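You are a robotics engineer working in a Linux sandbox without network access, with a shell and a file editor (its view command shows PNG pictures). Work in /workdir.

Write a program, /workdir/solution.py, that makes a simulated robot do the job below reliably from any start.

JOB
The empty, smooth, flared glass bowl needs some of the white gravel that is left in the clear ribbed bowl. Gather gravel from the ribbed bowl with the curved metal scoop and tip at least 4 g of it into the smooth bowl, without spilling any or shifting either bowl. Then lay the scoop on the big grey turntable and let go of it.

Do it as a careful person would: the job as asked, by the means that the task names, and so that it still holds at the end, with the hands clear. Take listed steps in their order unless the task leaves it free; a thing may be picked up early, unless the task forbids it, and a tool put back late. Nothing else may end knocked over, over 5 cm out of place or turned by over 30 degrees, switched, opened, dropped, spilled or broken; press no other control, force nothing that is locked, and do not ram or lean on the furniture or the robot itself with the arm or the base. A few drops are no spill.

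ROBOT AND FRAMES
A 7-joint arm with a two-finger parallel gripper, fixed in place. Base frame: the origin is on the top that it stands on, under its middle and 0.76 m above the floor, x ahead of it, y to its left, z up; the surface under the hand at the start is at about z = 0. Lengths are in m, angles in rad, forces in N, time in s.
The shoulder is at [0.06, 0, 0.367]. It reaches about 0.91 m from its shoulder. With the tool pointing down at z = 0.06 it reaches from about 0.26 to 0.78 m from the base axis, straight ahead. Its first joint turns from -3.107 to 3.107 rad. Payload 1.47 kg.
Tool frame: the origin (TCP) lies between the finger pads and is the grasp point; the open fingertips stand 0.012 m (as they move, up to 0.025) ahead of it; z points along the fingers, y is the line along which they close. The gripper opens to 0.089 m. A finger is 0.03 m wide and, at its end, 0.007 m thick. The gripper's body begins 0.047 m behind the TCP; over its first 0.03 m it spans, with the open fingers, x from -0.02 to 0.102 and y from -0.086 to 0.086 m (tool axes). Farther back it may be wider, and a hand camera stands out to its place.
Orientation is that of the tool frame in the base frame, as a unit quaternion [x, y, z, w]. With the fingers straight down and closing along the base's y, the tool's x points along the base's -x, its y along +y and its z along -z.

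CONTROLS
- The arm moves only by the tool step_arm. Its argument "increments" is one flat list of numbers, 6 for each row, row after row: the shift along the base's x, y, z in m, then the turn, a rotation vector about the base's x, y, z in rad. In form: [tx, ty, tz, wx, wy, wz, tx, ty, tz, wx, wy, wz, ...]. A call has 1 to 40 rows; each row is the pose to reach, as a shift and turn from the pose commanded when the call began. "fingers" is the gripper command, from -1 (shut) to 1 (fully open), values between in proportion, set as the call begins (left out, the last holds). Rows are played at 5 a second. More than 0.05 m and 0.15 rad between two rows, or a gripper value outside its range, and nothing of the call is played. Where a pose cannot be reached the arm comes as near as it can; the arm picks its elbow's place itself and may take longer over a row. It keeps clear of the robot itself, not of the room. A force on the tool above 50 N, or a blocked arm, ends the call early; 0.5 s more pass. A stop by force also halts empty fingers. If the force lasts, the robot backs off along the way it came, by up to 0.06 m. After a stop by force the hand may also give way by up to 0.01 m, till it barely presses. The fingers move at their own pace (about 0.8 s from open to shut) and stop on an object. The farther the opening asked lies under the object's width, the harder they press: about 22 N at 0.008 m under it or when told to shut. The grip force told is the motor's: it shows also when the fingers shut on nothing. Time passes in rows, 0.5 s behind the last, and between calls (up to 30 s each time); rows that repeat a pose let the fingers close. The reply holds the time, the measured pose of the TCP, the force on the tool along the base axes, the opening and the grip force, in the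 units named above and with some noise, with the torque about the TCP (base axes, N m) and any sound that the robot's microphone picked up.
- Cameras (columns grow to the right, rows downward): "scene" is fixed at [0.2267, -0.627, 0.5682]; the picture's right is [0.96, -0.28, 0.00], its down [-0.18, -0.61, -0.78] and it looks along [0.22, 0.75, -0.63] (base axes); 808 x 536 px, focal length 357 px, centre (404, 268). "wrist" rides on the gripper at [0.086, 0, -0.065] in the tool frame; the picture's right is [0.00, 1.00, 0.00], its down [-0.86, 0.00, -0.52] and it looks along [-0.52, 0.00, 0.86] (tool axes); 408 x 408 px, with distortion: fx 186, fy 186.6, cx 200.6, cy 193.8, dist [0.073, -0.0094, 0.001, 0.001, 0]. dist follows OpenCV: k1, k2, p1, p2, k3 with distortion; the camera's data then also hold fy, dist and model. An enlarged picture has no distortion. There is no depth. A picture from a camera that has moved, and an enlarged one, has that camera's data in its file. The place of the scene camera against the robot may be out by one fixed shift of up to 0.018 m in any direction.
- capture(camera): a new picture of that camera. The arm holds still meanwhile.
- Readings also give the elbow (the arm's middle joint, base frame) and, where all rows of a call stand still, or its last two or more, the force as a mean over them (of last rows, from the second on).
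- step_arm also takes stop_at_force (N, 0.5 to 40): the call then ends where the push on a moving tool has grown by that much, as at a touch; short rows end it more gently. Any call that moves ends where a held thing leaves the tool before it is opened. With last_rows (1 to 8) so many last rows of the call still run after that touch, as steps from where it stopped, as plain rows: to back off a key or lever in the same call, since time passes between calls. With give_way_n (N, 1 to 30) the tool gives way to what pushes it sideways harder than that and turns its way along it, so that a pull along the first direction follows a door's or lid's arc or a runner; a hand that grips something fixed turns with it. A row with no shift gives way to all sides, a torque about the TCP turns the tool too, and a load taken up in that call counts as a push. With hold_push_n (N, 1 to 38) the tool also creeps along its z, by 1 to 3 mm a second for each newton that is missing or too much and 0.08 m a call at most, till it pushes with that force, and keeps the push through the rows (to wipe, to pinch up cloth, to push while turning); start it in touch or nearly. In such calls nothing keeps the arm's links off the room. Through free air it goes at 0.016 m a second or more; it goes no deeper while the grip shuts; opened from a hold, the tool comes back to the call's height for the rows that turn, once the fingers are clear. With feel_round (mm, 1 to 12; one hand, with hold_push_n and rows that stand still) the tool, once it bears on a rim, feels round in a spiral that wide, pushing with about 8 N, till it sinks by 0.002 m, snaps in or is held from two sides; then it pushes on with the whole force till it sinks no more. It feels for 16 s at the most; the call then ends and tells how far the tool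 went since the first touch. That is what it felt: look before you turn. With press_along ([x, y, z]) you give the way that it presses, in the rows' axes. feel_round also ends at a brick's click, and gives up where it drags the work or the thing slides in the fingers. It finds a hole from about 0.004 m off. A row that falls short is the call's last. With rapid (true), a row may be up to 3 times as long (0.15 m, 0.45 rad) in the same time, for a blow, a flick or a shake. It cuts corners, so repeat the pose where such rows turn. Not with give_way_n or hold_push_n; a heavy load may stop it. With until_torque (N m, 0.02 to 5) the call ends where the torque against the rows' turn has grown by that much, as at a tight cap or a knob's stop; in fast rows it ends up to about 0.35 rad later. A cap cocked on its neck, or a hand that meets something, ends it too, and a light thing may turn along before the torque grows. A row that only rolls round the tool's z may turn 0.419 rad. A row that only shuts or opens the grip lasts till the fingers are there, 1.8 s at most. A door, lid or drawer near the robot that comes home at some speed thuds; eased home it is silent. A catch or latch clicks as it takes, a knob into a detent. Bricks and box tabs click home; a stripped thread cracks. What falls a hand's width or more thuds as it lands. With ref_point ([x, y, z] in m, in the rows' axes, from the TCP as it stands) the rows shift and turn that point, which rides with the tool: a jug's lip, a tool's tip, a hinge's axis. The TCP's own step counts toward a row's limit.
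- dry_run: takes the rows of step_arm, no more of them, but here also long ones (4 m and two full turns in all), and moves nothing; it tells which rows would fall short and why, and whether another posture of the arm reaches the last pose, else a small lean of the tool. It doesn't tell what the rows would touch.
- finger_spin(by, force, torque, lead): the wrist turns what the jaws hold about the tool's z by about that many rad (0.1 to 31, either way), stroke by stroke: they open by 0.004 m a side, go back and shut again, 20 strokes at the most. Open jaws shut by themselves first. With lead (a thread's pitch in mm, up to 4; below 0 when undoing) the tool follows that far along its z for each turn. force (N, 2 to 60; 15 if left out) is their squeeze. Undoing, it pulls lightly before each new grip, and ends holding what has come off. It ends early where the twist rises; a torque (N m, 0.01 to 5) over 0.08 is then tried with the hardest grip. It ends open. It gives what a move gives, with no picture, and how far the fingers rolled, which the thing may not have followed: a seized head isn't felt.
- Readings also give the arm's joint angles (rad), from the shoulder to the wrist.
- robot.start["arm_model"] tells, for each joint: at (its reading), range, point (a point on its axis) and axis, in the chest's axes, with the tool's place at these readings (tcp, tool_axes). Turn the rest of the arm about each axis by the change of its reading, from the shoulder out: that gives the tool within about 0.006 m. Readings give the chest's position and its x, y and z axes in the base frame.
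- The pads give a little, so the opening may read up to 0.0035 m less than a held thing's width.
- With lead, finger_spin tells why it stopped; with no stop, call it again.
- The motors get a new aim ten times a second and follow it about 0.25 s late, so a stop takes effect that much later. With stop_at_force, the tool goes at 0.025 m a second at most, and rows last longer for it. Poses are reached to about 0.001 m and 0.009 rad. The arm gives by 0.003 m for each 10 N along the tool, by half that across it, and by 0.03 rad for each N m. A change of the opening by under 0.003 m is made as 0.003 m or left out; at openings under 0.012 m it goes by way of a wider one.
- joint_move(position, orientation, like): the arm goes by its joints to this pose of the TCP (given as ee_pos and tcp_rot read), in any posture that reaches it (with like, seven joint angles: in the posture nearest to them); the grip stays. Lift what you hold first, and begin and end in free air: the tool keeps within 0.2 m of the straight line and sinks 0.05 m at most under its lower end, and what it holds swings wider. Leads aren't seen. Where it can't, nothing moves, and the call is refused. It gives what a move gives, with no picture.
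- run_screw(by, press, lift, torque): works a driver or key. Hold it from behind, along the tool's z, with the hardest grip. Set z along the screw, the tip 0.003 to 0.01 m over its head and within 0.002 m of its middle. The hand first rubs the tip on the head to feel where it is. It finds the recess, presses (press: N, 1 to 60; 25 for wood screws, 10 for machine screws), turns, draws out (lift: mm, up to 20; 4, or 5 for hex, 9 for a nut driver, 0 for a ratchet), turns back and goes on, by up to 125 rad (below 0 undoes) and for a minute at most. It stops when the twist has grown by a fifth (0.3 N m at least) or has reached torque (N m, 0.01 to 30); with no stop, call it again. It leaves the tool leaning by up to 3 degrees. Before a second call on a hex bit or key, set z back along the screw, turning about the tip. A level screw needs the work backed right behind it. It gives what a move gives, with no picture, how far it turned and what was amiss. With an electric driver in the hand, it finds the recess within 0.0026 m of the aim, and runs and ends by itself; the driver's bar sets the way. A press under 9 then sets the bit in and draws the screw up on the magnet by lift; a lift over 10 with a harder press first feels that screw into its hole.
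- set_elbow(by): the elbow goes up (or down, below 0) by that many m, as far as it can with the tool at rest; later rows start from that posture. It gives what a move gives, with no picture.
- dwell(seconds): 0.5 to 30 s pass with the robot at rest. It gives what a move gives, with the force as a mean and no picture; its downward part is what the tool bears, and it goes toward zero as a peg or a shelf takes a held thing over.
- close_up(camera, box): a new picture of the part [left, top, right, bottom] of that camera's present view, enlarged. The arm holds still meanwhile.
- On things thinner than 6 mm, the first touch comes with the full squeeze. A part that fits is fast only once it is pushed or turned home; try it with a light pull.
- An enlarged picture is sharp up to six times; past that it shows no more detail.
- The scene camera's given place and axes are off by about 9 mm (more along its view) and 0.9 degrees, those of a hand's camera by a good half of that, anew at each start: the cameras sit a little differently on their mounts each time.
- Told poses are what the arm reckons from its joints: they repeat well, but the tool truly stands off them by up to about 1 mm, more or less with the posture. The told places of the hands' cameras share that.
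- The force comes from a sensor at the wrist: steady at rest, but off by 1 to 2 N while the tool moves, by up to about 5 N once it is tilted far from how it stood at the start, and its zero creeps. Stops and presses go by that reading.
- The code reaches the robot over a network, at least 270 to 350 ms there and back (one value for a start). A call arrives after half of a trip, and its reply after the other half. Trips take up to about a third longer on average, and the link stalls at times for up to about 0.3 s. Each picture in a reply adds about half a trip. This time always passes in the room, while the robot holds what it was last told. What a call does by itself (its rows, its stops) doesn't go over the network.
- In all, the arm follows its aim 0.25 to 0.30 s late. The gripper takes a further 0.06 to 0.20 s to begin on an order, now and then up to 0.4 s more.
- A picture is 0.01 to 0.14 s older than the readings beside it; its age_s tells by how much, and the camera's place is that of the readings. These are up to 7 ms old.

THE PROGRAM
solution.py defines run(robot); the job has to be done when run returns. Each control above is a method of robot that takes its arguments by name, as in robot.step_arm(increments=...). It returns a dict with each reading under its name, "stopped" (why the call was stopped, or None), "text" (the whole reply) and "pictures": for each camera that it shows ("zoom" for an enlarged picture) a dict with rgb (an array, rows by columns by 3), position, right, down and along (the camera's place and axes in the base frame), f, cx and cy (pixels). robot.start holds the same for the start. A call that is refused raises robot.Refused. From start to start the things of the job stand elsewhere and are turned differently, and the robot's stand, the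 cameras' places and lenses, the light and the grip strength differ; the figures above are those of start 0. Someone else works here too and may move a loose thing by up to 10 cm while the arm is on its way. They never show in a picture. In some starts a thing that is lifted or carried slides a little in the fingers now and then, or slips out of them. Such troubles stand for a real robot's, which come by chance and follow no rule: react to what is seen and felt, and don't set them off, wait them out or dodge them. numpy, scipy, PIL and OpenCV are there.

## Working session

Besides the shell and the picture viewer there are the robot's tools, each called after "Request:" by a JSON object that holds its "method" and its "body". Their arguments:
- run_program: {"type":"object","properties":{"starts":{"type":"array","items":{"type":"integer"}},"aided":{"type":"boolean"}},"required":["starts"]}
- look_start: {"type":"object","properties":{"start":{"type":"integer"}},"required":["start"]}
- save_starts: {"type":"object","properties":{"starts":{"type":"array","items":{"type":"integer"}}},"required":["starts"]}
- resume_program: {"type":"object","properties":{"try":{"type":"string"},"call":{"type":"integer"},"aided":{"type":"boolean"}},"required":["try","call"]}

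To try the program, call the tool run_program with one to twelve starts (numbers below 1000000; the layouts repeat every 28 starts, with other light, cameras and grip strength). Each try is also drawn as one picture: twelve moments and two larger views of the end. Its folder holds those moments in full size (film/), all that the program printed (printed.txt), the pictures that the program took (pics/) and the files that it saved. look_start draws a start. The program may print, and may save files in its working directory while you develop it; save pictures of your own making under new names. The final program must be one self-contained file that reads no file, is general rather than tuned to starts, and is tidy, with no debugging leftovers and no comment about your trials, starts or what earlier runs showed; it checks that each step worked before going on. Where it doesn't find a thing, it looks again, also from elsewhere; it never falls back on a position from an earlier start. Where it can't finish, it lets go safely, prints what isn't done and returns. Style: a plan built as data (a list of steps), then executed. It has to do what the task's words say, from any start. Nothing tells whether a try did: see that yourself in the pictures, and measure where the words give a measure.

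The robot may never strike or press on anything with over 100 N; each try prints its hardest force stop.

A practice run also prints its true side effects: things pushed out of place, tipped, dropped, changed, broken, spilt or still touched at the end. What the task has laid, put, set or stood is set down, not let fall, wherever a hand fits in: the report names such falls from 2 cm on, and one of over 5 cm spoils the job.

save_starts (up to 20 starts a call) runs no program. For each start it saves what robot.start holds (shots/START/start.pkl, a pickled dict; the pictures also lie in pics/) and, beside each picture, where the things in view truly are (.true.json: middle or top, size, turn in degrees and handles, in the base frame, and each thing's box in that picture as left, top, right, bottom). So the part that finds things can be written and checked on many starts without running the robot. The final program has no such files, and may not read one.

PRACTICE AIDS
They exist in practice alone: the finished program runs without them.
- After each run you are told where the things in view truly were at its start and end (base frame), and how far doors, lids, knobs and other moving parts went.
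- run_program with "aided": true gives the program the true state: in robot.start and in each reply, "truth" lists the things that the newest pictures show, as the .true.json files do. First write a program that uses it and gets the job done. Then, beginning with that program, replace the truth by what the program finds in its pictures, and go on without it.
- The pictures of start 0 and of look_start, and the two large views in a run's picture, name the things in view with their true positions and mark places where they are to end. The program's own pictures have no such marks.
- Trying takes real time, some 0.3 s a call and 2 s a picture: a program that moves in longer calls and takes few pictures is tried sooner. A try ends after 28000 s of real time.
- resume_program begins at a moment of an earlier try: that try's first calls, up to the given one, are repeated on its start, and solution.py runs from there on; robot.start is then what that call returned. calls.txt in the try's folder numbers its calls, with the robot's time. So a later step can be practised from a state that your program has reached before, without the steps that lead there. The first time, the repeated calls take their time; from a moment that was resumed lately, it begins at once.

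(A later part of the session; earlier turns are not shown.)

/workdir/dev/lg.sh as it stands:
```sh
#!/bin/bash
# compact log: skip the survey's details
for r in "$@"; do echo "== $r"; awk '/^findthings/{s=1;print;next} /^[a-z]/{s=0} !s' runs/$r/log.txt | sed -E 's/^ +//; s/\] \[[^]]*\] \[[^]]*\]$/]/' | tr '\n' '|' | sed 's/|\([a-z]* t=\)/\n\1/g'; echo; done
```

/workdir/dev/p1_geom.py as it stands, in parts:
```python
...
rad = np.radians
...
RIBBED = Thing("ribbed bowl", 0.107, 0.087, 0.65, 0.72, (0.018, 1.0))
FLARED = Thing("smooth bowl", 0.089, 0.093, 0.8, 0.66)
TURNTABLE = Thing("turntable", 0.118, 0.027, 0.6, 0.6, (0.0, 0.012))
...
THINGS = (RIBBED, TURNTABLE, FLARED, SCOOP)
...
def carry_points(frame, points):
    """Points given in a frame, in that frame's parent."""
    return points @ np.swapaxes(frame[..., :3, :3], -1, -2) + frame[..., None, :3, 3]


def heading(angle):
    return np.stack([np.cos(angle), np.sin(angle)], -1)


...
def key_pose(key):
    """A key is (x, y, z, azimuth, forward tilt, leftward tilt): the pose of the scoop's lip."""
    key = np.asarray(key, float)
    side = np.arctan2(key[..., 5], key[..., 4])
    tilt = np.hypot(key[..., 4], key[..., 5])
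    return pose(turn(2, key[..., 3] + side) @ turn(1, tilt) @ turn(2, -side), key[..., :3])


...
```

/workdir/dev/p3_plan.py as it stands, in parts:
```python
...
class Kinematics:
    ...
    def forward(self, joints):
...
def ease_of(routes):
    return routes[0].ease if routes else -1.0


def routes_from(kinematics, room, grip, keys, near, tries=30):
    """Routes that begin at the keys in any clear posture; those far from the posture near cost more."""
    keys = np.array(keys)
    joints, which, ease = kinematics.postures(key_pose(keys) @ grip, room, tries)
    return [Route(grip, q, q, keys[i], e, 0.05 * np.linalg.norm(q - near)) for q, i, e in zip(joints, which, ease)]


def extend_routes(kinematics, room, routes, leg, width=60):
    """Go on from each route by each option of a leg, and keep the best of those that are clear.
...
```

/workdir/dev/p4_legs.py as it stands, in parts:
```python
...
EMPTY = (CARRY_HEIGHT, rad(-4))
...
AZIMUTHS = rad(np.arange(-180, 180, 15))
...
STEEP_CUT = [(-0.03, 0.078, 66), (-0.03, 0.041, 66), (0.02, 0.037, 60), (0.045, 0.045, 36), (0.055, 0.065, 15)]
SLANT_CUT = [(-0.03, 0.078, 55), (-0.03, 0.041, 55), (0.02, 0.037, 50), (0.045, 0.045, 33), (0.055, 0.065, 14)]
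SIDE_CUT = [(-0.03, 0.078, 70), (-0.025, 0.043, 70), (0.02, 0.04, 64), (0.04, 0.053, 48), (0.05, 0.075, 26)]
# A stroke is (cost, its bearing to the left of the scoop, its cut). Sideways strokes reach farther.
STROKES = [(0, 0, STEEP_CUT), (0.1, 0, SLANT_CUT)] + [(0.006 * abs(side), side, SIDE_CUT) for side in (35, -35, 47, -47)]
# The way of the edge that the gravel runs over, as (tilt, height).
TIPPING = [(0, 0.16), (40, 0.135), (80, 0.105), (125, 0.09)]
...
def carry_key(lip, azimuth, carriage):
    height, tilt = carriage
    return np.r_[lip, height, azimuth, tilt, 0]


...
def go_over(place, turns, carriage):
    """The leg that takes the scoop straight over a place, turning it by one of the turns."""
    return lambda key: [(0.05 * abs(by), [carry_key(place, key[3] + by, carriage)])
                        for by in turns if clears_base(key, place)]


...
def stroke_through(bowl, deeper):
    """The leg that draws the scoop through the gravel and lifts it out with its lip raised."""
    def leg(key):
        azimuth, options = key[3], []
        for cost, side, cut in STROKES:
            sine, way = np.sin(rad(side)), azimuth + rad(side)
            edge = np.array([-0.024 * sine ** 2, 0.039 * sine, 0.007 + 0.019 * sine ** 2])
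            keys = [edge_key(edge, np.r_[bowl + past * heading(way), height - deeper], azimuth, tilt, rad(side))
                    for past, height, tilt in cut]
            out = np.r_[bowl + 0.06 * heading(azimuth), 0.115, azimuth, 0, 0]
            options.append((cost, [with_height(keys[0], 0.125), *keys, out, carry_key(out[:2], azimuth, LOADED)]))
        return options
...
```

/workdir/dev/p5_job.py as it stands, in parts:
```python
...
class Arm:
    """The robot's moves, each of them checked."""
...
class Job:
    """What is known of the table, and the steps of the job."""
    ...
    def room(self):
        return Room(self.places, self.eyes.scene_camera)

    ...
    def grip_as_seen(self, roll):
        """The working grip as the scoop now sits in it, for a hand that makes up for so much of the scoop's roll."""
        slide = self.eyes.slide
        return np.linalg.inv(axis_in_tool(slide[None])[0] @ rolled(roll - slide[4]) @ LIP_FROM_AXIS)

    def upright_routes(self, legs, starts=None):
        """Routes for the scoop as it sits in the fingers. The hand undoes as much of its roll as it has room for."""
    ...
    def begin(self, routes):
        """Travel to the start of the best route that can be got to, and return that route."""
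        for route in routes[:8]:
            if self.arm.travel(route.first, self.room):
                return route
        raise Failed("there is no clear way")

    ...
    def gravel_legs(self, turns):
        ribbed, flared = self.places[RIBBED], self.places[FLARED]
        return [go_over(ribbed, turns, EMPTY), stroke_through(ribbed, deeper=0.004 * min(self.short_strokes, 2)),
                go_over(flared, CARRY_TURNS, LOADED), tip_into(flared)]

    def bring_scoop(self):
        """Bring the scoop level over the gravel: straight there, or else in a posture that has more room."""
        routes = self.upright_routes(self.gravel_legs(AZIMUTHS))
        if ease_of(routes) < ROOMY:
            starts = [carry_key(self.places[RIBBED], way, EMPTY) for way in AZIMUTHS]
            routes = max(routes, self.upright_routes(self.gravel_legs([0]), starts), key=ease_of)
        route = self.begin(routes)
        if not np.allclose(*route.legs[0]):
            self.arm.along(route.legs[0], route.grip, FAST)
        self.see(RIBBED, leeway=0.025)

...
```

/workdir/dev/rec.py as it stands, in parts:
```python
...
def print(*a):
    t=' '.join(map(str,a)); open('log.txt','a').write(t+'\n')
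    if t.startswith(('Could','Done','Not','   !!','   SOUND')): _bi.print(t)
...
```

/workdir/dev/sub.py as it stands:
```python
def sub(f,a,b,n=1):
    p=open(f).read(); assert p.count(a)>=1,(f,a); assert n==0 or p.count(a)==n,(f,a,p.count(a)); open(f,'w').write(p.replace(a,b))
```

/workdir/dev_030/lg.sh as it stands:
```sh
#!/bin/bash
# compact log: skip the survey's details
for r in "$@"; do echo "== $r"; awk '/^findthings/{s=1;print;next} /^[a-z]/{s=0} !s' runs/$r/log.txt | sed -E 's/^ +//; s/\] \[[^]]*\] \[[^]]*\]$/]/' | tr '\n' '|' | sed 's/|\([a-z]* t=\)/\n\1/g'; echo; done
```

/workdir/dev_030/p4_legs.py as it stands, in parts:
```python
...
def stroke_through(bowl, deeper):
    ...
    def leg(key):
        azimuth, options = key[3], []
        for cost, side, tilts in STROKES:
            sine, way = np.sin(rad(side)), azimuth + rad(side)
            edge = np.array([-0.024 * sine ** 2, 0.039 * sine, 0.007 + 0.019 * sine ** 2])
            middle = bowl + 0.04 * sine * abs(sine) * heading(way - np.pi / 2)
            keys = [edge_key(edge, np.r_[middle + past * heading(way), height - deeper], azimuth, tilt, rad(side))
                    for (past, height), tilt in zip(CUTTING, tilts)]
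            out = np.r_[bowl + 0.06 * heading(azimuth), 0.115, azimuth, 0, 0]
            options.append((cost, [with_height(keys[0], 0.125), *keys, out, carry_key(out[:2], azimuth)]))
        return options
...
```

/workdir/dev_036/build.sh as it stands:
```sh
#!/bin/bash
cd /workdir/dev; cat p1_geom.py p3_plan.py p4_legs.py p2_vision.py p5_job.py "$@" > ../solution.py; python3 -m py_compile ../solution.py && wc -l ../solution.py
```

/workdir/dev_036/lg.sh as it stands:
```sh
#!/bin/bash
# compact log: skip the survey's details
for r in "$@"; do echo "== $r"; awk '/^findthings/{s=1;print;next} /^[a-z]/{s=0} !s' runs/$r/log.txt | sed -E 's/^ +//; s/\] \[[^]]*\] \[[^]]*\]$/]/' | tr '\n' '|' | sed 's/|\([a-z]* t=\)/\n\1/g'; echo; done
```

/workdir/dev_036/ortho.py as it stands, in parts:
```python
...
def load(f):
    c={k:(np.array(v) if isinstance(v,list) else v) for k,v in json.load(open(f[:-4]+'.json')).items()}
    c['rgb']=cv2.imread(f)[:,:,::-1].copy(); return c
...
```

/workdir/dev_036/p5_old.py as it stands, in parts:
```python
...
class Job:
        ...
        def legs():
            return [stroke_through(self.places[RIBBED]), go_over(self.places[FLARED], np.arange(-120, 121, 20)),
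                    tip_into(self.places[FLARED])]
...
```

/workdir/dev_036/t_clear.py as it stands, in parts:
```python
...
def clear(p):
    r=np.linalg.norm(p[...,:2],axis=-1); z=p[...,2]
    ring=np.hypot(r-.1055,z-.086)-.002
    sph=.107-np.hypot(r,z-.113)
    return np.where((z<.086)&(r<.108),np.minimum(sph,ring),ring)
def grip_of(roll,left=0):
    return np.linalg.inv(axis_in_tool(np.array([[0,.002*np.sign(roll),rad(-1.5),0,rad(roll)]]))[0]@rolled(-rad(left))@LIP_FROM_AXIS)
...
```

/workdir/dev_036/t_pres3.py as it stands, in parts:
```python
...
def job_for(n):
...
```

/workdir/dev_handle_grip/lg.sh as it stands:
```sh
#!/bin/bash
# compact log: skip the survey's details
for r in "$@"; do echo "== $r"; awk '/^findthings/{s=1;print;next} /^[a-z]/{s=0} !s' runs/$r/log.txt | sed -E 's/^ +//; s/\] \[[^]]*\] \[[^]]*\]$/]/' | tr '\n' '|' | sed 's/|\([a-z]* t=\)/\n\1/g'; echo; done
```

```bash
cd /workdir; cat > dev/t_437.py <<'E'
import sys,time; sys.path.insert(0,'dev'); from t_pres3 import *
def job_from(run,n=None):
    st=pickle.load(open(f'runs/{run}/001_start.pkl','rb')); r=R(); r.start=st
    j=Job.__new__(Job); j.arm=Arm(r); j.kinematics=j.arm.kinematics; j.eyes=R(); j.eyes.scene_camera=np.array(st['pictures']['scene']['position']); j.eyes.slide=np.zeros(5)
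    f=sorted(glob.glob(f'runs/{run}/*_bringscoop.pkl')+glob.glob(f'runs/{run}/*_takescoop.pkl'))[-1]; d=pickle.load(open(f,'rb'))
    j.places={th:d['places'][th.name] for th in THINGS}; j.short_strokes=0; j.eyes.slide=d['slide']
    return j
if __name__=='__main__':
  j=job_from('048_start437'); print(j.places)
  for rb in ([.821,.421],[.815,.417],[.81,.414]):
    j.places[RIBBED]=np.array(rb)
    for sl in (j.eyes.slide.copy(),np.zeros(5)):
        j.eyes.slide=sl
        starts=[carry_key(j.places[RIBBED],way,EMPTY) for way in AZIMUTHS]
        grip=j.grip_as_seen(0); R_=routes_from(j.kinematics,j.room,grip,starts,j.arm.joints); out=[(len(R_),round(ease_of(R_),2))]
        for leg in j.gravel_legs([0]):
            R_=extend_routes(j.kinematics,j.room,R_,leg); out.append((len(R_),round(ease_of(R_),2)))
        print(rb,np.round(sl,3),out, [np.degrees(l[2,3:]).round() for l in R_[0].legs[1:2]] if R_ else '')
E
OMP_NUM_THREADS=1 python3 dev/t_437.py; bash dev/lg.sh 048_start437 | cut -c1-600; grep -n "ribbed" runs/048_start437/log.txt | head; ls runs | grep -E "start(17|45|73|409|437)$"
```

```text
{Thing(name='ribbed bowl', radius=0.107, height=0.087, sure=0.65, near=0.72, grain=(0.018, 1.0)): array([0.82148618, 0.42123276]), Thing(name='turntable', radius=0.118, height=0.027, sure=0.6, near=0.6, grain=(0.0, 0.012)): array([0.41734416, 0.0265241 ]), Thing(name='smooth bowl', radius=0.089, height=0.093, sure=0.8, near=0.66, grain=None): array([0.63781535, 0.22336901]), Thing(name='scoop', radius=0.11, height=0.035, sure=0.77, near=0.69, grain=None): array([ 0.28068371,  0.34302316,  4.28873698, -0.13364936])}
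[0.821, 0.421] [0. 0. 0. 0. 0.] [(75, np.float64(1.5)), (60, np.float64(1.5)), (0, -1.0), (0, -1.0), (0, -1.0)] 
[0.821, 0.421] [0. 0. 0. 0. 0.] [(75, np.float64(1.5)), (60, np.float64(1.5)), (0, -1.0), (0, -1.0), (0, -1.0)] 
[0.815, 0.417] [0. 0. 0. 0. 0.] [(75, np.float64(1.5)), (60, np.float64(1.5)), (4, np.float64(0.1)), (3, np.float64(0.06)), (2, np.float64(0.06))] [array([60., 48., 51.])]
[0.815, 0.417] [0. 0. 0. 0. 0.] [(75, np.float64(1.5)), (60, np.float64(1.5)), (4, np.float64(0.1)), (3, np.float64(0.06)), (2, np.float64(0.06))] [array([60., 48., 51.])]
[0.81, 0.414] [0. 0. 0. 0. 0.] [(75, np.float64(1.5)), (60, np.float64(1.5)), (14, np.float64(0.44)), (33, np.float64(0.38)), (16, np.float64(0.38))] [array([60., 48., 51.])]
[0.81, 0.414] [0. 0. 0. 0. 0.] [(75, np.float64(1.5)), (60, np.float64(1.5)), (14, np.float64(0.44)), (33, np.float64(0.38)), (16, np.float64(0.38))] [array([60., 48., 51.])]
== 048_start437
findthings t=0.0
presentscoop t=28.0
takescoop t=28.0|route ease 0.81 [[246.0, 0.0, 9.0]]|#9 scoop r0.13 [[ 0.28   0.343  4.316 -0.183] a0.83 v1.00] [[0.33  0.459 1.192 0.052] a0.69 v0.48] [[ 0.338  0.364  1.195 -0.229] a0.62 v0.56]|#10 scoop r0.13 [[ 0.281  0.343  4.289 -0.134] a0.86 v0.87] [[ 0.323  0.37   1.189 -0.248] a0.71 v0.51] [[0.295 0.383 1.174 0.354] a0.62 v0.62]|close [] 0.0744|#11 slide [-1.9 -0.7 -2.8  0.6 -1.7] a0.82 gap 0.0744
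bringscoop t=52.4|Could not bring the scoop to the ribbed bowl: there is no clear way.
bringscoop t=54.4|Could not bring the scoop to the ribbed bowl: there is no clear way.
bringscoop t=56.2|Could not bring the scoop to the ribbed bowl: there is no clear way.
bringscoop t=58.1|Could not bring the scoop to the ribbed bowl: there is no clear way.
bringscoop t=58.1|Could not bring the scoop to the ribbed bowl: there is no clear way.
layscoop t=58.1|route ease 1.00 [[-120.0, 0.0, 0.0]]|#12 slide [-1.9 -1.  -2.7  0.8 -1.6] a0.89 gap 0.0744|#12 turnta r0.13 [[0.414 0.018] a0.58 v0.46 gnan] [[0.461 0.004] a0.34 v0.25 gnan] [[0.351 0.056] a0.32 v0.24 g0.005]|stop: row 6: the force on the tool changed by [0.3, -0.5, 0.4] z 0.0584 scoopz 0 t 66.6|Not done: only about 0 g of gravel were seen in the smooth bowl.
end t= 70.3|
2:      #2 ribbed r0.60 [[0.819 0.421] a0.78 v1.00 g0.061] [[0.428 0.049] a0.68 v0.82 g0.005] [[0.814 0.374] a0.49 v1.00 g0.050]
3:      #3 ribbed r0.04 [[0.821 0.421] a0.92 v1.00 g0.186]
20:Could not bring the scoop to the ribbed bowl: there is no clear way.
22:Could not bring the scoop to the ribbed bowl: there is no clear way.
24:Could not bring the scoop to the ribbed bowl: there is no clear way.
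26:Could not bring the scoop to the ribbed bowl: there is no clear way.
28:Could not bring the scoop to the ribbed bowl: there is no clear way.
015_start17
018_start45
029_start45
030_start73
031_start73
034_start73
044_start409
048_start437
```

```bash
cd /workdir; cat > dev/t_pull.py <<'E'
import sys,time; sys.path.insert(0,'dev'); from t_pres3 import *
for n in map(int,sys.argv[1:]):
    try: j=job_for(n)
    except Exception as e: print(n,'none'); continue
    if any(j.places[t] is None for t in (RIBBED,FLARED,TURNTABLE)): print(n,'missing'); continue
    rb=j.places[RIBBED].copy(); u=rb/np.linalg.norm(rb); out='%2d rib %.3f fl %.3f tt %.3f'%(n,np.linalg.norm(rb),np.linalg.norm(j.places[FLARED]),np.linalg.norm(j.places[TURNTABLE]))
    if np.linalg.norm(rb)<.8: print(out); continue
    for pull in (-.01,0,.01,.02):
        starts=[carry_key(rb,way,EMPTY) for way in AZIMUTHS]
        grip=j.grip_as_seen(0); R_=routes_from(j.kinematics,j.room,grip,starts,j.arm.joints)
        R_=extend_routes(j.kinematics,j.room,R_,go_over(rb,[0],EMPTY)); R_=extend_routes(j.kinematics,j.room,R_,stroke_through(rb-pull*u,0))
        out+=' | %.2f: e%.2f %s'%(pull,ease_of(R_),np.degrees(R_[0].legs[1][2,3:]).round() if R_ else '')
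    print(out,flush=True)
E
(OMP_NUM_THREADS=1 python3 dev/t_pull.py $(seq 0 13) > /tmp/a.txt &  OMP_NUM_THREADS=1 python3 dev/t_pull.py $(seq 14 27) > /tmp/b.txt; wait); cat /tmp/a.txt /tmp/b.txt
```

```text
 0 rib 0.416 fl 0.661 tt 0.887
 1 rib 0.379 fl 0.471 tt 0.792
 2 rib 0.401 fl 0.526 tt 0.776
 3 rib 0.458 fl 0.592 tt 0.887
 4 rib 0.456 fl 0.521 tt 0.792
 5 rib 0.460 fl 0.597 tt 0.839
 6 rib 0.349 fl 0.590 tt 0.840
 7 rib 0.370 fl 0.495 tt 0.746
8 none
 9 rib 0.384 fl 0.532 tt 0.839
10 none
11 rib 0.899 fl 0.676 tt 0.415 | -0.01: e0.84 [-60.  48. -51.] | 0.00: e1.02 [15. 48. 51.] | 0.01: e1.11 [15. 48. 51.] | 0.02: e1.03 [15. 48. 51.]
12 rib 0.840 fl 0.600 tt 0.415 | -0.01: e1.10 [-75.  57. -40.] | 0.00: e1.36 [-75.  57. -40.] | 0.01: e1.46 [-75.  57. -40.] | 0.02: e1.46 [-75.  57. -40.]
13 rib 0.436 fl 0.475 tt 0.776
14 rib 0.396 fl 0.592 tt 0.887
15 rib 0.366 fl 0.544 tt 0.839
16 rib 0.346 fl 0.474 tt 0.792
17 rib 0.915 fl 0.670 tt 0.415 | -0.01: e-1.00  | 0.00: e0.11 [60. 48. 51.] | 0.01: e0.63 [60. 48. 51.] | 0.02: e0.84 [-15.  48. -51.]
18 rib 0.398 fl 0.538 tt 0.839
19 rib 0.402 fl 0.645 tt 0.872
20 rib 0.397 fl 0.539 tt 0.824
21 rib 0.888 fl 0.623 tt 0.415 | -0.01: e0.78 [60. 48. 51.] | 0.00: e0.95 [60. 48. 51.] | 0.01: e1.01 [60. 48. 51.] | 0.02: e1.08 [60. 48. 51.]
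22 rib 0.405 fl 0.529 tt 0.792
23 rib 0.428 fl 0.608 tt 0.839
24 rib 0.899 fl 0.673 tt 0.415 | -0.01: e0.56 [60. 48. 51.] | 0.00: e0.87 [60. 48. 51.] | 0.01: e1.03 [60. 48. 51.] | 0.02: e1.04 [60. 48. 51.]
25 rib 0.387 fl 0.544 tt 0.839
26 rib 0.377 fl 0.591 tt 0.872
27 rib 0.461 fl 0.481 tt 0.746
```

```bash
cd /workdir; cat dev/t_stroke.py; echo ------; cat dev/t_clear.py
```

```text
import sys,time; sys.path.insert(0,'dev'); import fake; from t_clear import *
def thing(rep,name):
    for t in rep['truth']:
        if t['name']==name: return t
def mk(bowl,azimuth,side,way,out_by):
    side=rad(side); s=np.sin(side)
    edge=np.array([-0.024*s*s,0.039*s,0.007+0.019*s*s])
    middle=bowl+out_by*np.sign(side)*heading(azimuth+side-np.pi/2)
    keys=[]
    for past,z,tilt in way:
        att=np.r_[azimuth,rad(tilt)*heading(side)]
        keys.append(np.r_[np.r_[middle+past*heading(azimuth+side),z]-key_pose(np.r_[0,0,0,att])[:3,:3]@edge,att])
    out=np.r_[bowl+0.06*heading(azimuth),0.115,azimuth,0,0]
    return [with_height(keys[0],0.125),*keys,out,carry_key(out[:2],azimuth)]
def reach(side,way,out_by,starts=(11,12,17,21,24),rolls=(-12,12)):
    res=[]
    for s in starts:
        st=fake.start(s); K=Kinematics(st); q0=np.array(st['joint angles'])
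        pl={RIBBED:np.array(thing(st,'ribbed bowl')['centre'][:2]),FLARED:np.array(thing(st,'flared bowl')['centre'][:2]),TURNTABLE:np.array(thing(st,'turntable')['top'][:2])}
        room=Room(pl,st['pictures']['scene']['position']); o=[]
        for roll in rolls:
            G=grip_of(roll)
            R=routes_from(K,room,G,[carry_key(pl[RIBBED],a) for a in AZIMUTHS],q0)
            R=extend_routes(K,room,R,lambda key:[(0,mk(pl[RIBBED],key[3],sg*side,way,out_by)) for sg in (1,-1)])
            o.append('%.2f'%max([r.ease for r in R],default=0))
        res.append('%d:'%s+'/'.join(o))
    print('   reach',' '.join(res),flush=True)
if __name__=='__main__':
    W=[(-0.028,0.078,66),(-0.028,0.038,66),(0.02,0.035,60),(0.043,0.044,43),(0.053,0.066,22)]
    for side,ob in ((25,0.005),(33,0.01),(40,0.015),(46,0.02)):
        print('side',side,ob); report(np.vstack([np.zeros(6),mk(np.zeros(2),0,side,W,ob)]),(-12,12)); reach(side,W,ob)
------
import sys; sys.path.insert(0,'dev')
exec(''.join(open(f'dev/{n}.py').read() for n in ('p1_geom','p3_plan','p4_legs','p2_vision')))
rimx=[-0.02,0.03,0.06,0.08,0.094,0.1075,0.1107]; rimy=[.0353,.037,.0373,.0363,.031,.012,0]; rimz=np.array([.008,.0103,.0066,-.0007,-.0074,-.014,-.018])+.025
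P=[]
for x in np.r_[np.arange(-.02,.08,.005),np.arange(.08,.1108,.002)]:
    w,h=np.interp(x,rimx,rimy),np.interp(x,rimx,rimz); zb=np.interp(x,[-.02,.08,.1107],[0,0.001,.007])
    for a in np.linspace(-1,1,21):
        y=w*np.sin(a*np.pi/2); f=(1-np.sqrt(1-(y/.0375)**2))/max(1-np.sqrt(1-(w/.0375)**2),1e-6); P.append([x,y,zb+(h-zb)*f])
BL=np.array(P)-SCOOP_LIP
FT=np.array([[x*k,s*y,z] for x in(-.015,0,.015) for s in(-1,1) for z,y,k in((.017,.042,1),(.008,.044,1),(0,.046,1),(-.01,.046,1),(-.02,.046,1),(-.028,.054,1),(-.04,.07,.6),(-.05,.08,.6))])
def clear(p):
    r=np.linalg.norm(p[...,:2],axis=-1); z=p[...,2]
    ring=np.hypot(r-.1055,z-.086)-.002
    sph=.107-np.hypot(r,z-.113)
    return np.where((z<.086)&(r<.108),np.minimum(sph,ring),ring)
def grip_of(roll,left=0):
    return np.linalg.inv(axis_in_tool(np.array([[0,.002*np.sign(roll),rad(-1.5),0,rad(roll)]]))[0]@rolled(-rad(left))@LIP_FROM_AXIS)
def report(keys,rolls,n=3):
    for i in range(2,len(keys)-2):
        out=[]
        for t in np.arange(n)/n:
            T=key_pose(keys[i]+(keys[i+1]-keys[i])*t); p=carry_points(T,BL); c=clear(p); j=c.argmin(); f=[clear(carry_points(T@grip_of(r),FT)).min()*1e3 for r in rolls]
            out.append('%3d(x%4d y%3d) z%3d f%s'%(c[j]*1e3,BL[j,0]*1e3,BL[j,1]*1e3,p[:,2].min()*1e3,' '.join('%3d'%x for x in f)))
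        print(i,' | '.join(out))
if __name__=='__main__':
    for cost,keys in stroke_through(np.zeros(2),0)(np.zeros(6)):
        print(np.degrees(keys[1][4:]).round()); 
        if keys[1][5]>=0: report(np.vstack([np.zeros(6),keys]),(-18,-11,11,18))
```

```bash
cd /workdir; cat > dev/t_clear2.py <<'E'
import sys; sys.path.insert(0,'dev'); from t_clear import *
def worst(keys,rolls=(-12,12)):
    b=f=9
    for i in range(1,len(keys)-1):
        for t in np.arange(6)/6:
            T=key_pose(keys[i]+(keys[i+1]-keys[i])*t); b=min(b,clear(carry_points(T,BL)).min()); f=min(f,*[clear(carry_points(T@grip_of(r),FT)).min() for r in rolls])
    return '%3d/%3d'%(b*1e3,f*1e3)
for k in (2,4):
  for d in (0,.01,.015,.02):
    o=[]
    for a in (90,120,150,180,210,240):
        cost,keys=stroke_through(d*heading(rad(a)),0)(np.zeros(6))[k]
        o.append('%d: '%a+worst(np.vstack([np.zeros(6),keys])))
    print(k,d,' | '.join(o))
E
python3 dev/t_clear2.py
```

```text
2 0 90:  29/ 24 | 120:  29/ 24 | 150:  29/ 24 | 180:  29/ 24 | 210:  29/ 24 | 240:  29/ 24
2 0.01 90:  28/ 22 | 120:  29/ 20 | 150:  28/ 20 | 180:  26/ 20 | 210:  24/ 21 | 240:  23/ 23
2 0.015 90:  26/ 20 | 120:  27/ 17 | 150:  26/ 16 | 180:  25/ 17 | 210:  22/ 19 | 240:  20/ 22
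2 0.02 90:  24/ 17 | 120:  26/ 13 | 150:  22/ 12 | 180:  21/ 14 | 210:  19/ 17 | 240:  17/ 21
4 0 90:  24/  8 | 120:  24/  8 | 150:  24/  8 | 180:  24/  8 | 210:  24/  8 | 240:  24/  8
4 0.01 90:  22/  7 | 120:  19/  5 | 150:  18/  4 | 180:  18/  4 | 210:  19/  5 | 240:  21/  6
4 0.015 90:  20/  6 | 120:  17/  3 | 150:  15/  2 | 180:  15/  3 | 210:  16/  4 | 240:  18/  6
4 0.02 90:  18/  5 | 120:  15/  0 | 150:  12/  0 | 180:  11/  1 | 210:  13/  2 | 240:  15/  5
```

```bash
cd /workdir/dev; python3 - <<'E'
from sub import sub
sub('p4_legs.py','''# A stroke is (cost, its bearing to the left of the scoop, its cut). Sideways strokes reach farther.
STROKES = [(0, 0, STEEP_CUT), (0.1, 0, SLANT_CUT)] + [(0.006 * abs(side), side, SIDE_CUT) for side in (35, -35, 47, -47)]
''','''# A stroke is (cost, its bearing to the left of the scoop, how far it passes on the robot's side of the middle, its cut).
# Sideways strokes reach farther.
STROKES = [(0, 0, 0, STEEP_CUT), (0.1, 0, 0, SLANT_CUT)] + [
    (cost, sign * side, nearer, SIDE_CUT) for sign in (1, -1)
    for cost, side, nearer in ((0.21, 35, 0), (0.28, 47, 0), (0.45, 35, 0.024), (0.6, 47, 0.012))]
''')
sub('p4_legs.py','''        for cost, side, cut in STROKES:
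            sine, way = np.sin(rad(side)), azimuth + rad(side)
''','''        for cost, side, nearer, cut in STROKES:
            sine, way, middle = np.sin(rad(side)), azimuth + rad(side), bowl * (1 - nearer / np.linalg.norm(bowl))
''')
sub('p4_legs.py','np.r_[bowl + past * heading(way), height - deeper]','np.r_[middle + past * heading(way), height - deeper]')
sub('p4_legs.py','out = np.r_[bowl + 0.06 * heading(azimuth), 0.115','out = np.r_[middle + 0.06 * heading(azimuth), 0.115')
E
cd ..; cat > dev/t_pull.py <<'E'
import sys,time; sys.path.insert(0,'dev'); from t_pres3 import *
for n in map(int,sys.argv[1:]):
    j=job_for(n)
    rb=j.places[RIBBED].copy(); u=rb/np.linalg.norm(rb); out='%2d rib %.3f'%(n,np.linalg.norm(rb))
    for pull in (-.02,-.015,-.01,-.005,0):
        j.places[RIBBED]=rb-pull*u
        starts=[carry_key(j.places[RIBBED],way,EMPTY) for way in AZIMUTHS]; t=time.time()
        R_=j.upright_routes(j.gravel_legs([0]),starts)
        out+=' | %.3f: e%.2f c%.2f %s %.0fs'%(pull,ease_of(R_),R_[0].cost if R_ else 0,np.degrees(R_[0].legs[1][2,3:]).round() if R_ else '',time.time()-t)
    print(out,flush=True)
j=job_for(17); print(j.kinematics.low,j.kinematics.high)
for q4 in (0,.1,.2,.3,.4,.5,.6,.7,.95):
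    q=np.array([[0,0,0,q4,0,0,0.]]); T,p,a=j.kinematics.forward(q); print(q4,np.linalg.norm(p[0,5]-p[0,1]).round(4))
E
(OMP_NUM_THREADS=1 python3 dev/t_pull.py 17 11 > /tmp/a.txt &  OMP_NUM_THREADS=1 python3 dev/t_pull.py 24 21 > /tmp/b.txt; wait); cat /tmp/a.txt; head -2 /tmp/b.txt
```

```text
17 rib 0.915 | -0.020: e-1.00 c0.00  1s | -0.015: e-1.00 c0.00  1s | -0.010: e0.20 c1.03 [60. 48. 51.] 0s | -0.005: e0.38 c1.03 [60. 48. 51.] 1s | 0.000: e0.54 c0.97 [-15.  48. -51.] 1s
11 rib 0.899 | -0.020: e0.90 c0.96 [-60.  48. -51.] 0s | -0.015: e0.67 c0.61 [-60.  48. -51.] 1s | -0.010: e0.85 c0.64 [-60.  48. -51.] 1s | -0.005: e0.95 c0.64 [-60.  48. -51.] 1s | 0.000: e0.69 c0.67 [15. 48. 51.] 1s
[-3.05433 -2.02458 -3.05433 -0.05236 -3.05433 -1.65806 -3.05433] [3.05433 2.05949 3.05433 3.15905 3.05433 3.10669 3.05433]
0 0.636
0.1 0.6416
0.2 0.6456
0.3 0.648
0.4 0.6488
0.5 0.648
0.6 0.6456
0.7 0.6416
0.95 0.6246
24 rib 0.899 | -0.020: e0.50 c1.05 [-15.  48. -51.] 1s | -0.015: e0.69 c1.06 [-15.  48. -51.] 1s | -0.010: e0.86 c1.06 [-15.  48. -51.] 1s | -0.005: e0.60 c0.74 [-15.  48. -51.] 1s | 0.000: e0.72 c0.74 [-15.  48. -51.] 1s
21 rib 0.888 | -0.020: e0.31 c0.56 [60. 48. 51.] 1s | -0.015: e0.45 c0.56 [60. 48. 51.] 1s | -0.010: e0.50 c0.56 [60. 48. 51.] 1s | -0.005: e0.52 c0.55 [60. 48. 51.] 1s | 0.000: e0.78 c0.76 [-15.  48. -51.] 1s
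```

```bash
cd /workdir/dev; python3 - <<'E'
from sub import sub
sub('p5_job.py','''        """Bring the scoop level over the gravel: straight there, or else in a posture that has more room."""
''','''        """Bring the scoop level over the gravel: straight there, or else in a posture that has more room.

        If no stroke seems within reach, go there all the same, as the bowl's place is seen best from over it.
        """
''')
sub('p5_job.py','''        route = self.begin(routes)
        if not np.allclose(*route.legs[0]):''','''        route = self.begin(routes or self.upright_routes(self.gravel_legs(AZIMUTHS)[:1]))
        if not np.allclose(*route.legs[0]):''')
E
bash build.sh rec.py; cd ..; (OMP_NUM_THREADS=1 python3 dev/t_sim.py 12 17 11 24 0 > /tmp/a.txt &  OMP_NUM_THREADS=1 python3 dev/t_sim.py -12 17 21 12 3 > /tmp/b.txt; wait); cat /tmp/a.txt /tmp/b.txt
```

```text
1522 ../solution.py
17 r 12 | take 0.41j3 w0.84 18s(+0) | brin 0.38 w0.84 6s(+0) | gath 0.38 w0.37 13s(+0) | tip 0.87 w0.70 13s(+0) | lay_ 1.49j4 w1.50 17s(+2) | held 48 cpu 2
11 r 12 | pres 1.36j3 w1.36 23s(+2) | take 0.44j4 w0.54 20s(+0) | brin 0.76j2 w9.00 6s(+1) | gath 0.87 w0.87 14s(+0) | tip 1.00 w1.16 13s(+0) | lay_ 0.64 w0.90 12s(+0) | held 44 cpu 4
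24 r 12 | take 0.46j3 w1.47 19s(+0) | brin 0.84j6 w9.00 14s(+2) | gath 0.85 w0.85 14s(+0) | tip 1.00 w1.08 13s(+0) | lay_ 1.49j4 w1.50 16s(+2) | held 56 cpu 4
 0 r 12 | take 1.03j2 w1.29 16s(+0) | brin 0.61 w0.61 6s(+1) | gath 0.61 w0.61 14s(+0) | tip 0.21 w0.21 14s(+0) | lay_ 0.31j3 w0.19 15s(+1) | held 47 cpu 2
17 r-12 | take 0.41j3 w0.84 18s(+0) | brin 0.62 w0.84 6s(+0) | gath 0.69 w0.69 14s(+0) | tip 0.75 w0.69 13s(+0) | lay_ 1.00 w1.41 13s(+0) | held 44 cpu 1
21 r-12 | pres 1.23j2 w1.23 20s(+2) | take 0.47j3 w1.19 18s(+0) | brin 0.98j4 w9.00 10s(+1) | gath 0.98 w0.98 13s(+0) | tip 1.00 w1.13 14s(+0) | lay_ 0.62 w0.59 12s(+0) | held 48 cpu 4
12 r-12 | pres 0.98j1 w0.99 19s(+2) | take 1.08j2 w1.28 16s(+0) | brin 0.89 w1.26 5s(+0) | gath 0.87 w1.13 13s(+0) | tip 0.87 w0.86 13s(+0) | lay_ 0.59 w0.60 12s(+0) | held 43 cpu 4
 3 r-12 | take 1.05j3 w1.07 19s(+0) | brin 1.00 w1.50 5s(+0) | gath 1.00 w1.50 14s(+0) | tip 1.00 w1.02 14s(+0) | lay_ 0.32j3 w0.21 15s(+1) | held 46 cpu 2
```

Request:
{"method": "run_program", "body": {"starts": [437,465,493,459,472,469]}}

```text
start 437: the program ran to its end; ended at 102 s after 48 calls; force stops 0; side effects: none; picture: runs/049_start437/film.png
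truly, at the start (base frame, m): metal scoop middle [0.281, 0.345, 0.021], turned 67.0 degrees; ribbed bowl middle [0.815, 0.417, 0.044], turned 143.0 degrees; flared bowl middle [0.633, 0.22, 0.047], turned -6.0 degrees; turntable top [0.414, 0.021, 0.027], turned -135.0 degrees; turntable plate middle [0.414, 0.021, 0.022], turned to 0.0 degrees (shut 0.0, open 360.0); loaded glue stick middle [0.683, -0.069, 0.092], slid to 0.03 (shut 0.0, open 0.1); glue gun middle [0.683, -0.042, 0.031], turned -90.0 degrees; glue gun trigger middle [0.683, -0.045, 0.038], turned to -0.0 degrees (shut 0.0, open 18.0); wire stand middle [0.683, -0.016, 0.015], turned to -0.0 degrees (shut 0.0, open 60.0); sheet of paper middle [0.706, 0.015, 0.003], its own corners [[0.766, 0.127, 0.016], [0.629, 0.118, 0.001], [0.642, -0.097, 0.001], [0.779, -0.089, 0.018]], 100% lying open; glue gun cord middle [0.549, -0.233, 0.011]; round wooden plaque middle [0.212, -0.071, 0.006], turned -115.0 degrees; outlet switch middle [0.256, -0.2, 0.039], turned to 14.0 degrees (shut -14.0, open 14.0); glue gun plug middle [0.311, -0.254, 0.041], turned -135.0 degrees
truly, at the end (base frame, m): metal scoop middle [0.423, 0.028, 0.047], turned 120.0 degrees; ribbed bowl middle [0.815, 0.417, 0.044], turned 143.0 degrees; flared bowl middle [0.633, 0.22, 0.047], turned -6.0 degrees; turntable top [0.414, 0.021, 0.027], turned -136.0 degrees; turntable plate middle [0.414, 0.021, 0.022], turned to -0.6 degrees (shut 0.0, open 360.0); round wooden plaque middle [0.212, -0.071, 0.006], turned -115.0 degrees; outlet switch middle [0.256, -0.2, 0.039], turned to 14.0 degrees (shut -14.0, open 14.0); glue gun plug middle [0.311, -0.254, 0.041], turned -135.0 degrees; loaded glue stick middle [0.683,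 -0.069, 0.092], slid to 0.03 (shut 0.0, open 0.1); glue gun middle [0.683, -0.042, 0.031], turned -90.0 degrees; glue gun trigger middle [0.683, -0.045, 0.038], turned to -0.0 degrees (shut 0.0, open 18.0); glue gun cord middle [0.549, -0.233, 0.011]; sanding block middle [0.113, -0.163, 0.015], turned -60.0 degrees; wire stand middle [0.683, -0.016, 0.015], turned to -0.0 degrees (shut 0.0, open 60.0)
truly, parts that move: turntable plate turns from 0 (shut) to 360 (open) degrees: 0 at the start, -0.6 to 0 on the way, -0.6 at the end; loaded glue stick slides from 0 (shut) to 100 (open) mm: 30 at the start, 30 to 30 on the way, 30 at the end; glue gun trigger turns from 0 (shut) to 18 (open) degrees: -0 at the start, -0 to -0 on the way, -0 at the end; wire stand turns from 0 (shut) to 60 (open) degrees: -0 at the start, -0 to -0 on the way, -0 at the end; outlet switch turns from -14 (shut) to 14 (open) degrees: 14 at the start, 14 to 14 on the way, 14 at the end; desk fan vanes turns from 0 (shut) to 180 (open) degrees: 0 at the start, 0 to 0 on the way, 0 at the end
Done: about 13 g of gravel show in the smooth bowl, and the scoop lies on the turntable.

start 465: the program ran to its end; ended at 228 s after 110 calls; force stops 0; side effects: none; picture: runs/049_start465/film.png
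truly, at the start (base frame, m): metal scoop middle [0.281, 0.345, 0.021], turned 67.0 degrees; ribbed bowl middle [0.815, 0.416, 0.044], turned 143.0 degrees; flared bowl middle [0.633, 0.22, 0.047], turned -6.0 degrees; turntable top [0.414, 0.021, 0.027], turned -135.0 degrees
truly, at the end (base frame, m): metal scoop middle [0.424, 0.02, 0.047], turned 105.0 degrees; ribbed bowl middle [0.815, 0.416, 0.044], turned 143.0 degrees; flared bowl middle [0.633, 0.22, 0.047], turned -6.0 degrees; turntable top [0.414, 0.021, 0.027], turned -134.0 degrees; turntable plate middle [0.414, 0.021, 0.022], turned to 1.0 degrees (shut 0.0, open 360.0); loaded glue stick middle [0.683, -0.069, 0.092], slid to 0.03 (shut 0.0, open 0.1); glue gun middle [0.683, -0.043, 0.031], turned -90.0 degrees; glue gun trigger middle [0.683, -0.045, 0.038], turned to -0.0 degrees (shut 0.0, open 18.0); wire stand middle [0.683, -0.016, 0.015], turned to -0.0 degrees (shut 0.0, open 60.0); round wooden plaque middle [0.212, -0.071, 0.006], turned -115.0 degrees; sheet of paper middle [0.706, 0.015, 0.003], its own corners [[0.766, 0.127, 0.016], [0.629, 0.118, 0.001], [0.642, -0.097, 0.001], [0.779, -0.089, 0.018]], 100% lying open; outlet switch middle [0.256, -0.2, 0.039], turned to 14.0 degrees (shut -14.0, open 14.0); glue gun plug middle [0.311, -0.255, 0.041], turned -135.0 degrees; glue gun cord middle [0.549, -0.233, 0.011]
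truly, parts that move: desk fan vanes turns from 0 (shut) to 180 (open) degrees: 0 at the start, 0 to 0 on the way, 0 at the end; loaded glue stick slides from 0 (shut) to 100 (open) mm: 30 at the start, 30 to 30 on the way, 30 at the end; turntable plate turns from 0 (shut) to 360 (open) degrees: 0 at the start, 0 to 1 on the way, 1 at the end; wire stand turns from 0 (shut) to 60 (open) degrees: -0 at the start, -0 to -0 on the way, -0 at the end; gold can trigger turns from 0 (shut) to 17 (open) degrees: -0 at the start, -0 to -0 on the way, -0 at the end; outlet switch turns from -14 (shut) to 14 (open) degrees: 14 at the start, 14 to 14 on the way, 14 at the end; glue gun trigger turns from 0 (shut) to 18 (open) degrees: -0 at the start, -0 to -0 on the way, -0 at the end
Could not take the scoop: the scoop has moved.
Could not take the scoop: the scoop has left the fingers.
Could not take the scoop: the scoop has left the fingers.
Could not take the scoop: the scoop has left the fingers.
Done: about 9 g of gravel show in the smooth bowl, and the scoop lies on the turntable.

start 493: the program ran to its end; ended at 118 s after 56 calls; force stops 0; side effects: none; picture: runs/049_start493/film.png
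truly, at the start (base frame, m): metal scoop middle [0.281, 0.345, 0.021], turned 67.0 degrees; ribbed bowl middle [0.815, 0.417, 0.044], turned 143.0 degrees; flared bowl middle [0.633, 0.22, 0.047], turned -6.0 degrees; turntable top [0.414, 0.021, 0.027], turned -135.0 degrees; turntable plate middle [0.414, 0.021, 0.022], turned to 0.0 degrees (shut 0.0, open 360.0); round wooden plaque middle [0.212, -0.071, 0.006], turned -115.0 degrees
truly, at the end (base frame, m): metal scoop middle [0.425, 0.027, 0.047], turned 119.0 degrees; ribbed bowl middle [0.815, 0.417, 0.044], turned 143.0 degrees; flared bowl middle [0.633, 0.22, 0.047], turned -6.0 degrees; turntable top [0.414, 0.021, 0.027], turned -135.0 degrees; turntable plate middle [0.414, 0.021, 0.022], turned to -0.4 degrees (shut 0.0, open 360.0); round wooden plaque middle [0.212, -0.071, 0.006], turned -115.0 degrees; outlet switch middle [0.256, -0.2, 0.039], turned to 14.0 degrees (shut -14.0, open 14.0); loaded glue stick middle [0.683, -0.069, 0.092], slid to 0.03 (shut 0.0, open 0.1); glue gun plug middle [0.311, -0.254, 0.041], turned -135.0 degrees; glue gun middle [0.683, -0.042, 0.031], turned -90.0 degrees; glue gun trigger middle [0.683, -0.045, 0.038], turned to -0.0 degrees (shut 0.0, open 18.0); wire stand middle [0.683, -0.016, 0.015], turned to -0.0 degrees (shut 0.0, open 60.0)
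truly, parts that move: turntable plate turns from 0 (shut) to 360 (open) degrees: 0 at the start, -0.4 to 0 on the way, -0.4 at the end; desk fan vanes turns from 0 (shut) to 180 (open) degrees: 0 at the start, 0 to 0 on the way, 0 at the end; loaded glue stick slides from 0 (shut) to 100 (open) mm: 30 at the start, 30 to 30 on the way, 30 at the end; wire stand turns from 0 (shut) to 60 (open) degrees: -0 at the start, -0 to -0 on the way, -0 at the end; gold can trigger turns from 0 (shut) to 17 (open) degrees: -0 at the start, -0 to -0 on the way, -0 at the end; outlet switch turns from -14 (shut) to 14 (open) degrees: 14 at the start, 14 to 14 on the way, 14 at the end; glue gun trigger turns from 0 (shut) to 18 (open) degrees: -0 at the start, -0 to -0 on the way, -0 at the end
Could not take the scoop: there is no clear way.
Done: about 14 g of gravel show in the smooth bowl, and the scoop lies on the turntable.

start 459: the program ran to its end; ended at 118 s after 58 calls; force stops 0; side effects: none; picture: runs/049_start459/film.png
truly, at the start (base frame, m): metal scoop middle [0.318, -0.006, 0.021], turned 134.0 degrees; ribbed bowl middle [0.852, -0.288, 0.044], turned 180.0 degrees; flared bowl middle [0.619, -0.272, 0.047], turned -108.0 degrees; turntable top [0.308, -0.278, 0.027], turned 180.0 degrees; turntable plate middle [0.308, -0.278, 0.022], turned to 0.0 degrees (shut 0.0, open 360.0); round wooden plaque middle [0.1, -0.2, 0.006], turned -160.0 degrees; glue gun middle [0.453, -0.513, 0.031], turned -135.0 degrees; glue gun trigger middle [0.451, -0.515, 0.038], turned to -0.0 degrees (shut 0.0, open 18.0); wire stand middle [0.471, -0.495, 0.015], turned to -0.0 degrees (shut 0.0, open 60.0); sheet of paper middle [0.51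, -0.489, 0.003], its own corners [[0.631, -0.452, 0.016], [0.528, -0.361, 0.001], [0.385, -0.523, 0.001], [0.488, -0.613, 0.018]], 100% lying open; glue gun plug middle [0.04, -0.4, 0.041], turned 180.0 degrees; glue gun cord middle [0.223, -0.553, 0.011]
truly, at the end (base frame, m): metal scoop middle [0.315, -0.28, 0.047], turned 59.0 degrees; ribbed bowl middle [0.852, -0.288, 0.044], turned 180.0 degrees; flared bowl middle [0.619, -0.272, 0.047], turned -108.0 degrees; turntable top [0.308, -0.278, 0.027], turned 180.0 degrees; turntable plate middle [0.308, -0.278, 0.022], turned to -0.1 degrees (shut 0.0, open 360.0); round wooden plaque middle [0.1, -0.2, 0.006], turned -160.0 degrees; loaded glue stick middle [0.434, -0.532, 0.092], slid to 0.03 (shut 0.0, open 0.1); outlet switch middle [0.039, -0.322, 0.039], turned to 14.0 degrees (shut -14.0, open 14.0); glue gun middle [0.453, -0.513, 0.031], turned -135.0 degrees; glue gun plug middle [0.04, -0.4, 0.041], turned 180.0 degrees; glue gun trigger middle [0.451, -0.515, 0.038], turned to -0.0 degrees (shut 0.0, open 18.0); wire stand middle [0.471, -0.495, 0.015], turned to -0.0 degrees (shut 0.0, open 60.0)
truly, parts that move: turntable plate turns from 0 (shut) to 360 (open) degrees: 0 at the start, -0.1 to 0.1 on the way, -0.1 at the end; glue gun trigger turns from 0 (shut) to 18 (open) degrees: -0 at the start, -0 to -0 on the way, -0 at the end; wire stand turns from 0 (shut) to 60 (open) degrees: -0 at the start, -0 to -0 on the way, -0 at the end; outlet switch turns from -14 (shut) to 14 (open) degrees: 14 at the start, 14 to 14 on the way, 14 at the end; loaded glue stick slides from 0 (shut) to 100 (open) mm: 30 at the start, 30 to 30 on the way, 30 at the end
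Done: about 14 g of gravel show in the smooth bowl, and the scoop lies on the turntable.

start 472: the program ran to its end; ended at 101 s after 46 calls; force stops 0; side effects: none; picture: runs/049_start472/film.png
truly, at the start (base frame, m): metal scoop middle [0.265, 0.281, 0.021], turned 21.0 degrees; ribbed bowl middle [0.806, 0.399, 0.044], turned -135.0 degrees; flared bowl middle [0.631, 0.235, 0.047], turned -62.0 degrees; turntable top [0.414, 0.021, 0.027], turned -135.0 degrees; turntable plate middle [0.414, 0.021, 0.022], turned to 0.0 degrees (shut 0.0, open 360.0); loaded glue stick middle [0.683, -0.069, 0.092], slid to 0.03 (shut 0.0, open 0.1); glue gun middle [0.683, -0.043, 0.031], turned -90.0 degrees; glue gun trigger middle [0.683, -0.045, 0.038], turned to -0.0 degrees (shut 0.0, open 18.0); wire stand middle [0.683, -0.016, 0.015], turned to -0.0 degrees (shut 0.0, open 60.0); sheet of paper middle [0.706, 0.015, 0.003], its own corners [[0.766, 0.127, 0.016], [0.629, 0.118, 0.001], [0.642, -0.097, 0.001], [0.779, -0.089, 0.018]], 100% lying open; glue gun cord middle [0.549, -0.233, 0.011]; round wooden plaque middle [0.212, -0.071, 0.006], turned -115.0 degrees; outlet switch middle [0.256, -0.2, 0.039], turned to 14.0 degrees (shut -14.0, open 14.0)
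truly, at the end (base frame, m): metal scoop middle [0.422, 0.026, 0.047], turned 89.0 degrees; ribbed bowl middle [0.806, 0.399, 0.044], turned -135.0 degrees; flared bowl middle [0.631, 0.235, 0.047], turned -62.0 degrees; turntable top [0.414, 0.021, 0.027], turned -134.0 degrees; turntable plate middle [0.414, 0.021, 0.022], turned to 1.0 degrees (shut 0.0, open 360.0); loaded glue stick middle [0.683, -0.069, 0.092], slid to 0.03 (shut 0.0, open 0.1); glue gun middle [0.683, -0.043, 0.031], turned -90.0 degrees; glue gun trigger middle [0.683, -0.045, 0.038], turned to -0.0 degrees (shut 0.0, open 18.0); wire stand middle [0.683, -0.016, 0.015], turned to -0.0 degrees (shut 0.0, open 60.0); round wooden plaque middle [0.212, -0.071, 0.006], turned -115.0 degrees; sheet of paper middle [0.706, 0.015, 0.003], its own corners [[0.766, 0.127, 0.016], [0.629, 0.118, 0.001], [0.642, -0.097, 0.001], [0.779, -0.089, 0.018]], 100% lying open; outlet switch middle [0.256, -0.2, 0.039], turned to 14.0 degrees (shut -14.0, open 14.0); glue gun plug middle [0.311, -0.255, 0.041], turned -135.0 degrees; glue gun cord middle [0.549, -0.233, 0.011]
truly, parts that move: turntable plate turns from 0 (shut) to 360 (open) degrees: 0 at the start, 0 to 1 on the way, 1 at the end; loaded glue stick slides from 0 (shut) to 100 (open) mm: 30 at the start, 30 to 30 on the way, 30 at the end; glue gun trigger turns from 0 (shut) to 18 (open) degrees: -0 at the start, -0 to -0 on the way, -0 at the end; wire stand turns from 0 (shut) to 60 (open) degrees: -0 at the start, -0 to -0 on the way, -0 at the end; outlet switch turns from -14 (shut) to 14 (open) degrees: 14 at the start, 14 to 14 on the way, 14 at the end
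Done: about 16 g of gravel show in the smooth bowl, and the scoop lies on the turntable.

start 469: the program ran to its end; ended at 121 s after 63 calls; force stops 0; side effects: none; picture: runs/049_start469/film.png
truly, at the start (base frame, m): metal scoop middle [0.293, 0.248, 0.021], turned -173.0 degrees; ribbed bowl middle [0.781, 0.422, 0.044], turned -136.0 degrees; flared bowl middle [0.579, 0.229, 0.047], turned -126.0 degrees; turntable top [0.414, 0.021, 0.027], turned -135.0 degrees; turntable plate middle [0.414, 0.021, 0.022], turned to 0.0 degrees (shut 0.0, open 360.0); loaded glue stick middle [0.683, -0.069, 0.092], slid to 0.03 (shut 0.0, open 0.1); glue gun middle [0.683, -0.042, 0.031], turned -90.0 degrees; glue gun trigger middle [0.683, -0.045, 0.038], turned to -0.0 degrees (shut 0.0, open 18.0); wire stand middle [0.683, -0.016, 0.015], turned to -0.0 degrees (shut 0.0, open 60.0); sheet of paper middle [0.706, 0.015, 0.003], its own corners [[0.766, 0.127, 0.016], [0.629, 0.118, 0.001], [0.642, -0.097, 0.001], [0.779, -0.089, 0.018]], 100% lying open; round wooden plaque middle [0.212, -0.071, 0.006], turned -115.0 degrees; glue gun cord middle [0.549, -0.233, 0.011]; outlet switch middle [0.256, -0.2, 0.039], turned to 14.0 degrees (shut -14.0, open 14.0); glue gun plug middle [0.311, -0.254, 0.041], turned -135.0 degrees
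truly, at the end (base frame, m): metal scoop middle [0.416, 0.022, 0.047], turned 44.0 degrees; ribbed bowl middle [0.781, 0.422, 0.044], turned -136.0 degrees; flared bowl middle [0.579, 0.229, 0.047], turned -126.0 degrees; turntable top [0.414, 0.021, 0.027], turned -134.0 degrees; turntable plate middle [0.414, 0.021, 0.022], turned to 0.5 degrees (shut 0.0, open 360.0); loaded glue stick middle [0.683, -0.069, 0.092], slid to 0.03 (shut 0.0, open 0.1); glue gun middle [0.683, -0.042, 0.031], turned -90.0 degrees; glue gun trigger middle [0.683, -0.045, 0.038], turned to -0.0 degrees (shut 0.0, open 18.0); wire stand middle [0.683, -0.016, 0.015], turned to -0.0 degrees (shut 0.0, open 60.0); round wooden plaque middle [0.212, -0.071, 0.006], turned -115.0 degrees; sheet of paper middle [0.706, 0.015, 0.003], its own corners [[0.766, 0.127, 0.016], [0.629, 0.118, 0.001], [0.642, -0.097, 0.001], [0.779, -0.089, 0.018]], 100% lying open; outlet switch middle [0.256, -0.2, 0.039], turned to 14.0 degrees (shut -14.0, open 14.0); glue gun plug middle [0.311, -0.254, 0.041], turned -135.0 degrees
truly, parts that move: turntable plate turns from 0 (shut) to 360 (open) degrees: 0 at the start, 0 to 0.6 on the way, 0.5 at the end; loaded glue stick slides from 0 (shut) to 100 (open) mm: 30 at the start, 30 to 30 on the way, 30 at the end; glue gun trigger turns from 0 (shut) to 18 (open) degrees: -0 at the start, -0 to -0 on the way, -0 at the end; wire stand turns from 0 (shut) to 60 (open) degrees: -0 at the start, -0 to -0 on the way, -0 at the end; outlet switch turns from -14 (shut) to 14 (open) degrees: 14 at the start, 14 to 14 on the way, 14 at the end; gold can trigger turns from 0 (shut) to 17 (open) degrees: -0 at the start, -0 to -0 on the way, -0 at the end
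Done: about 12 g of gravel show in the smooth bowl, and the scoop lies on the turntable.
```

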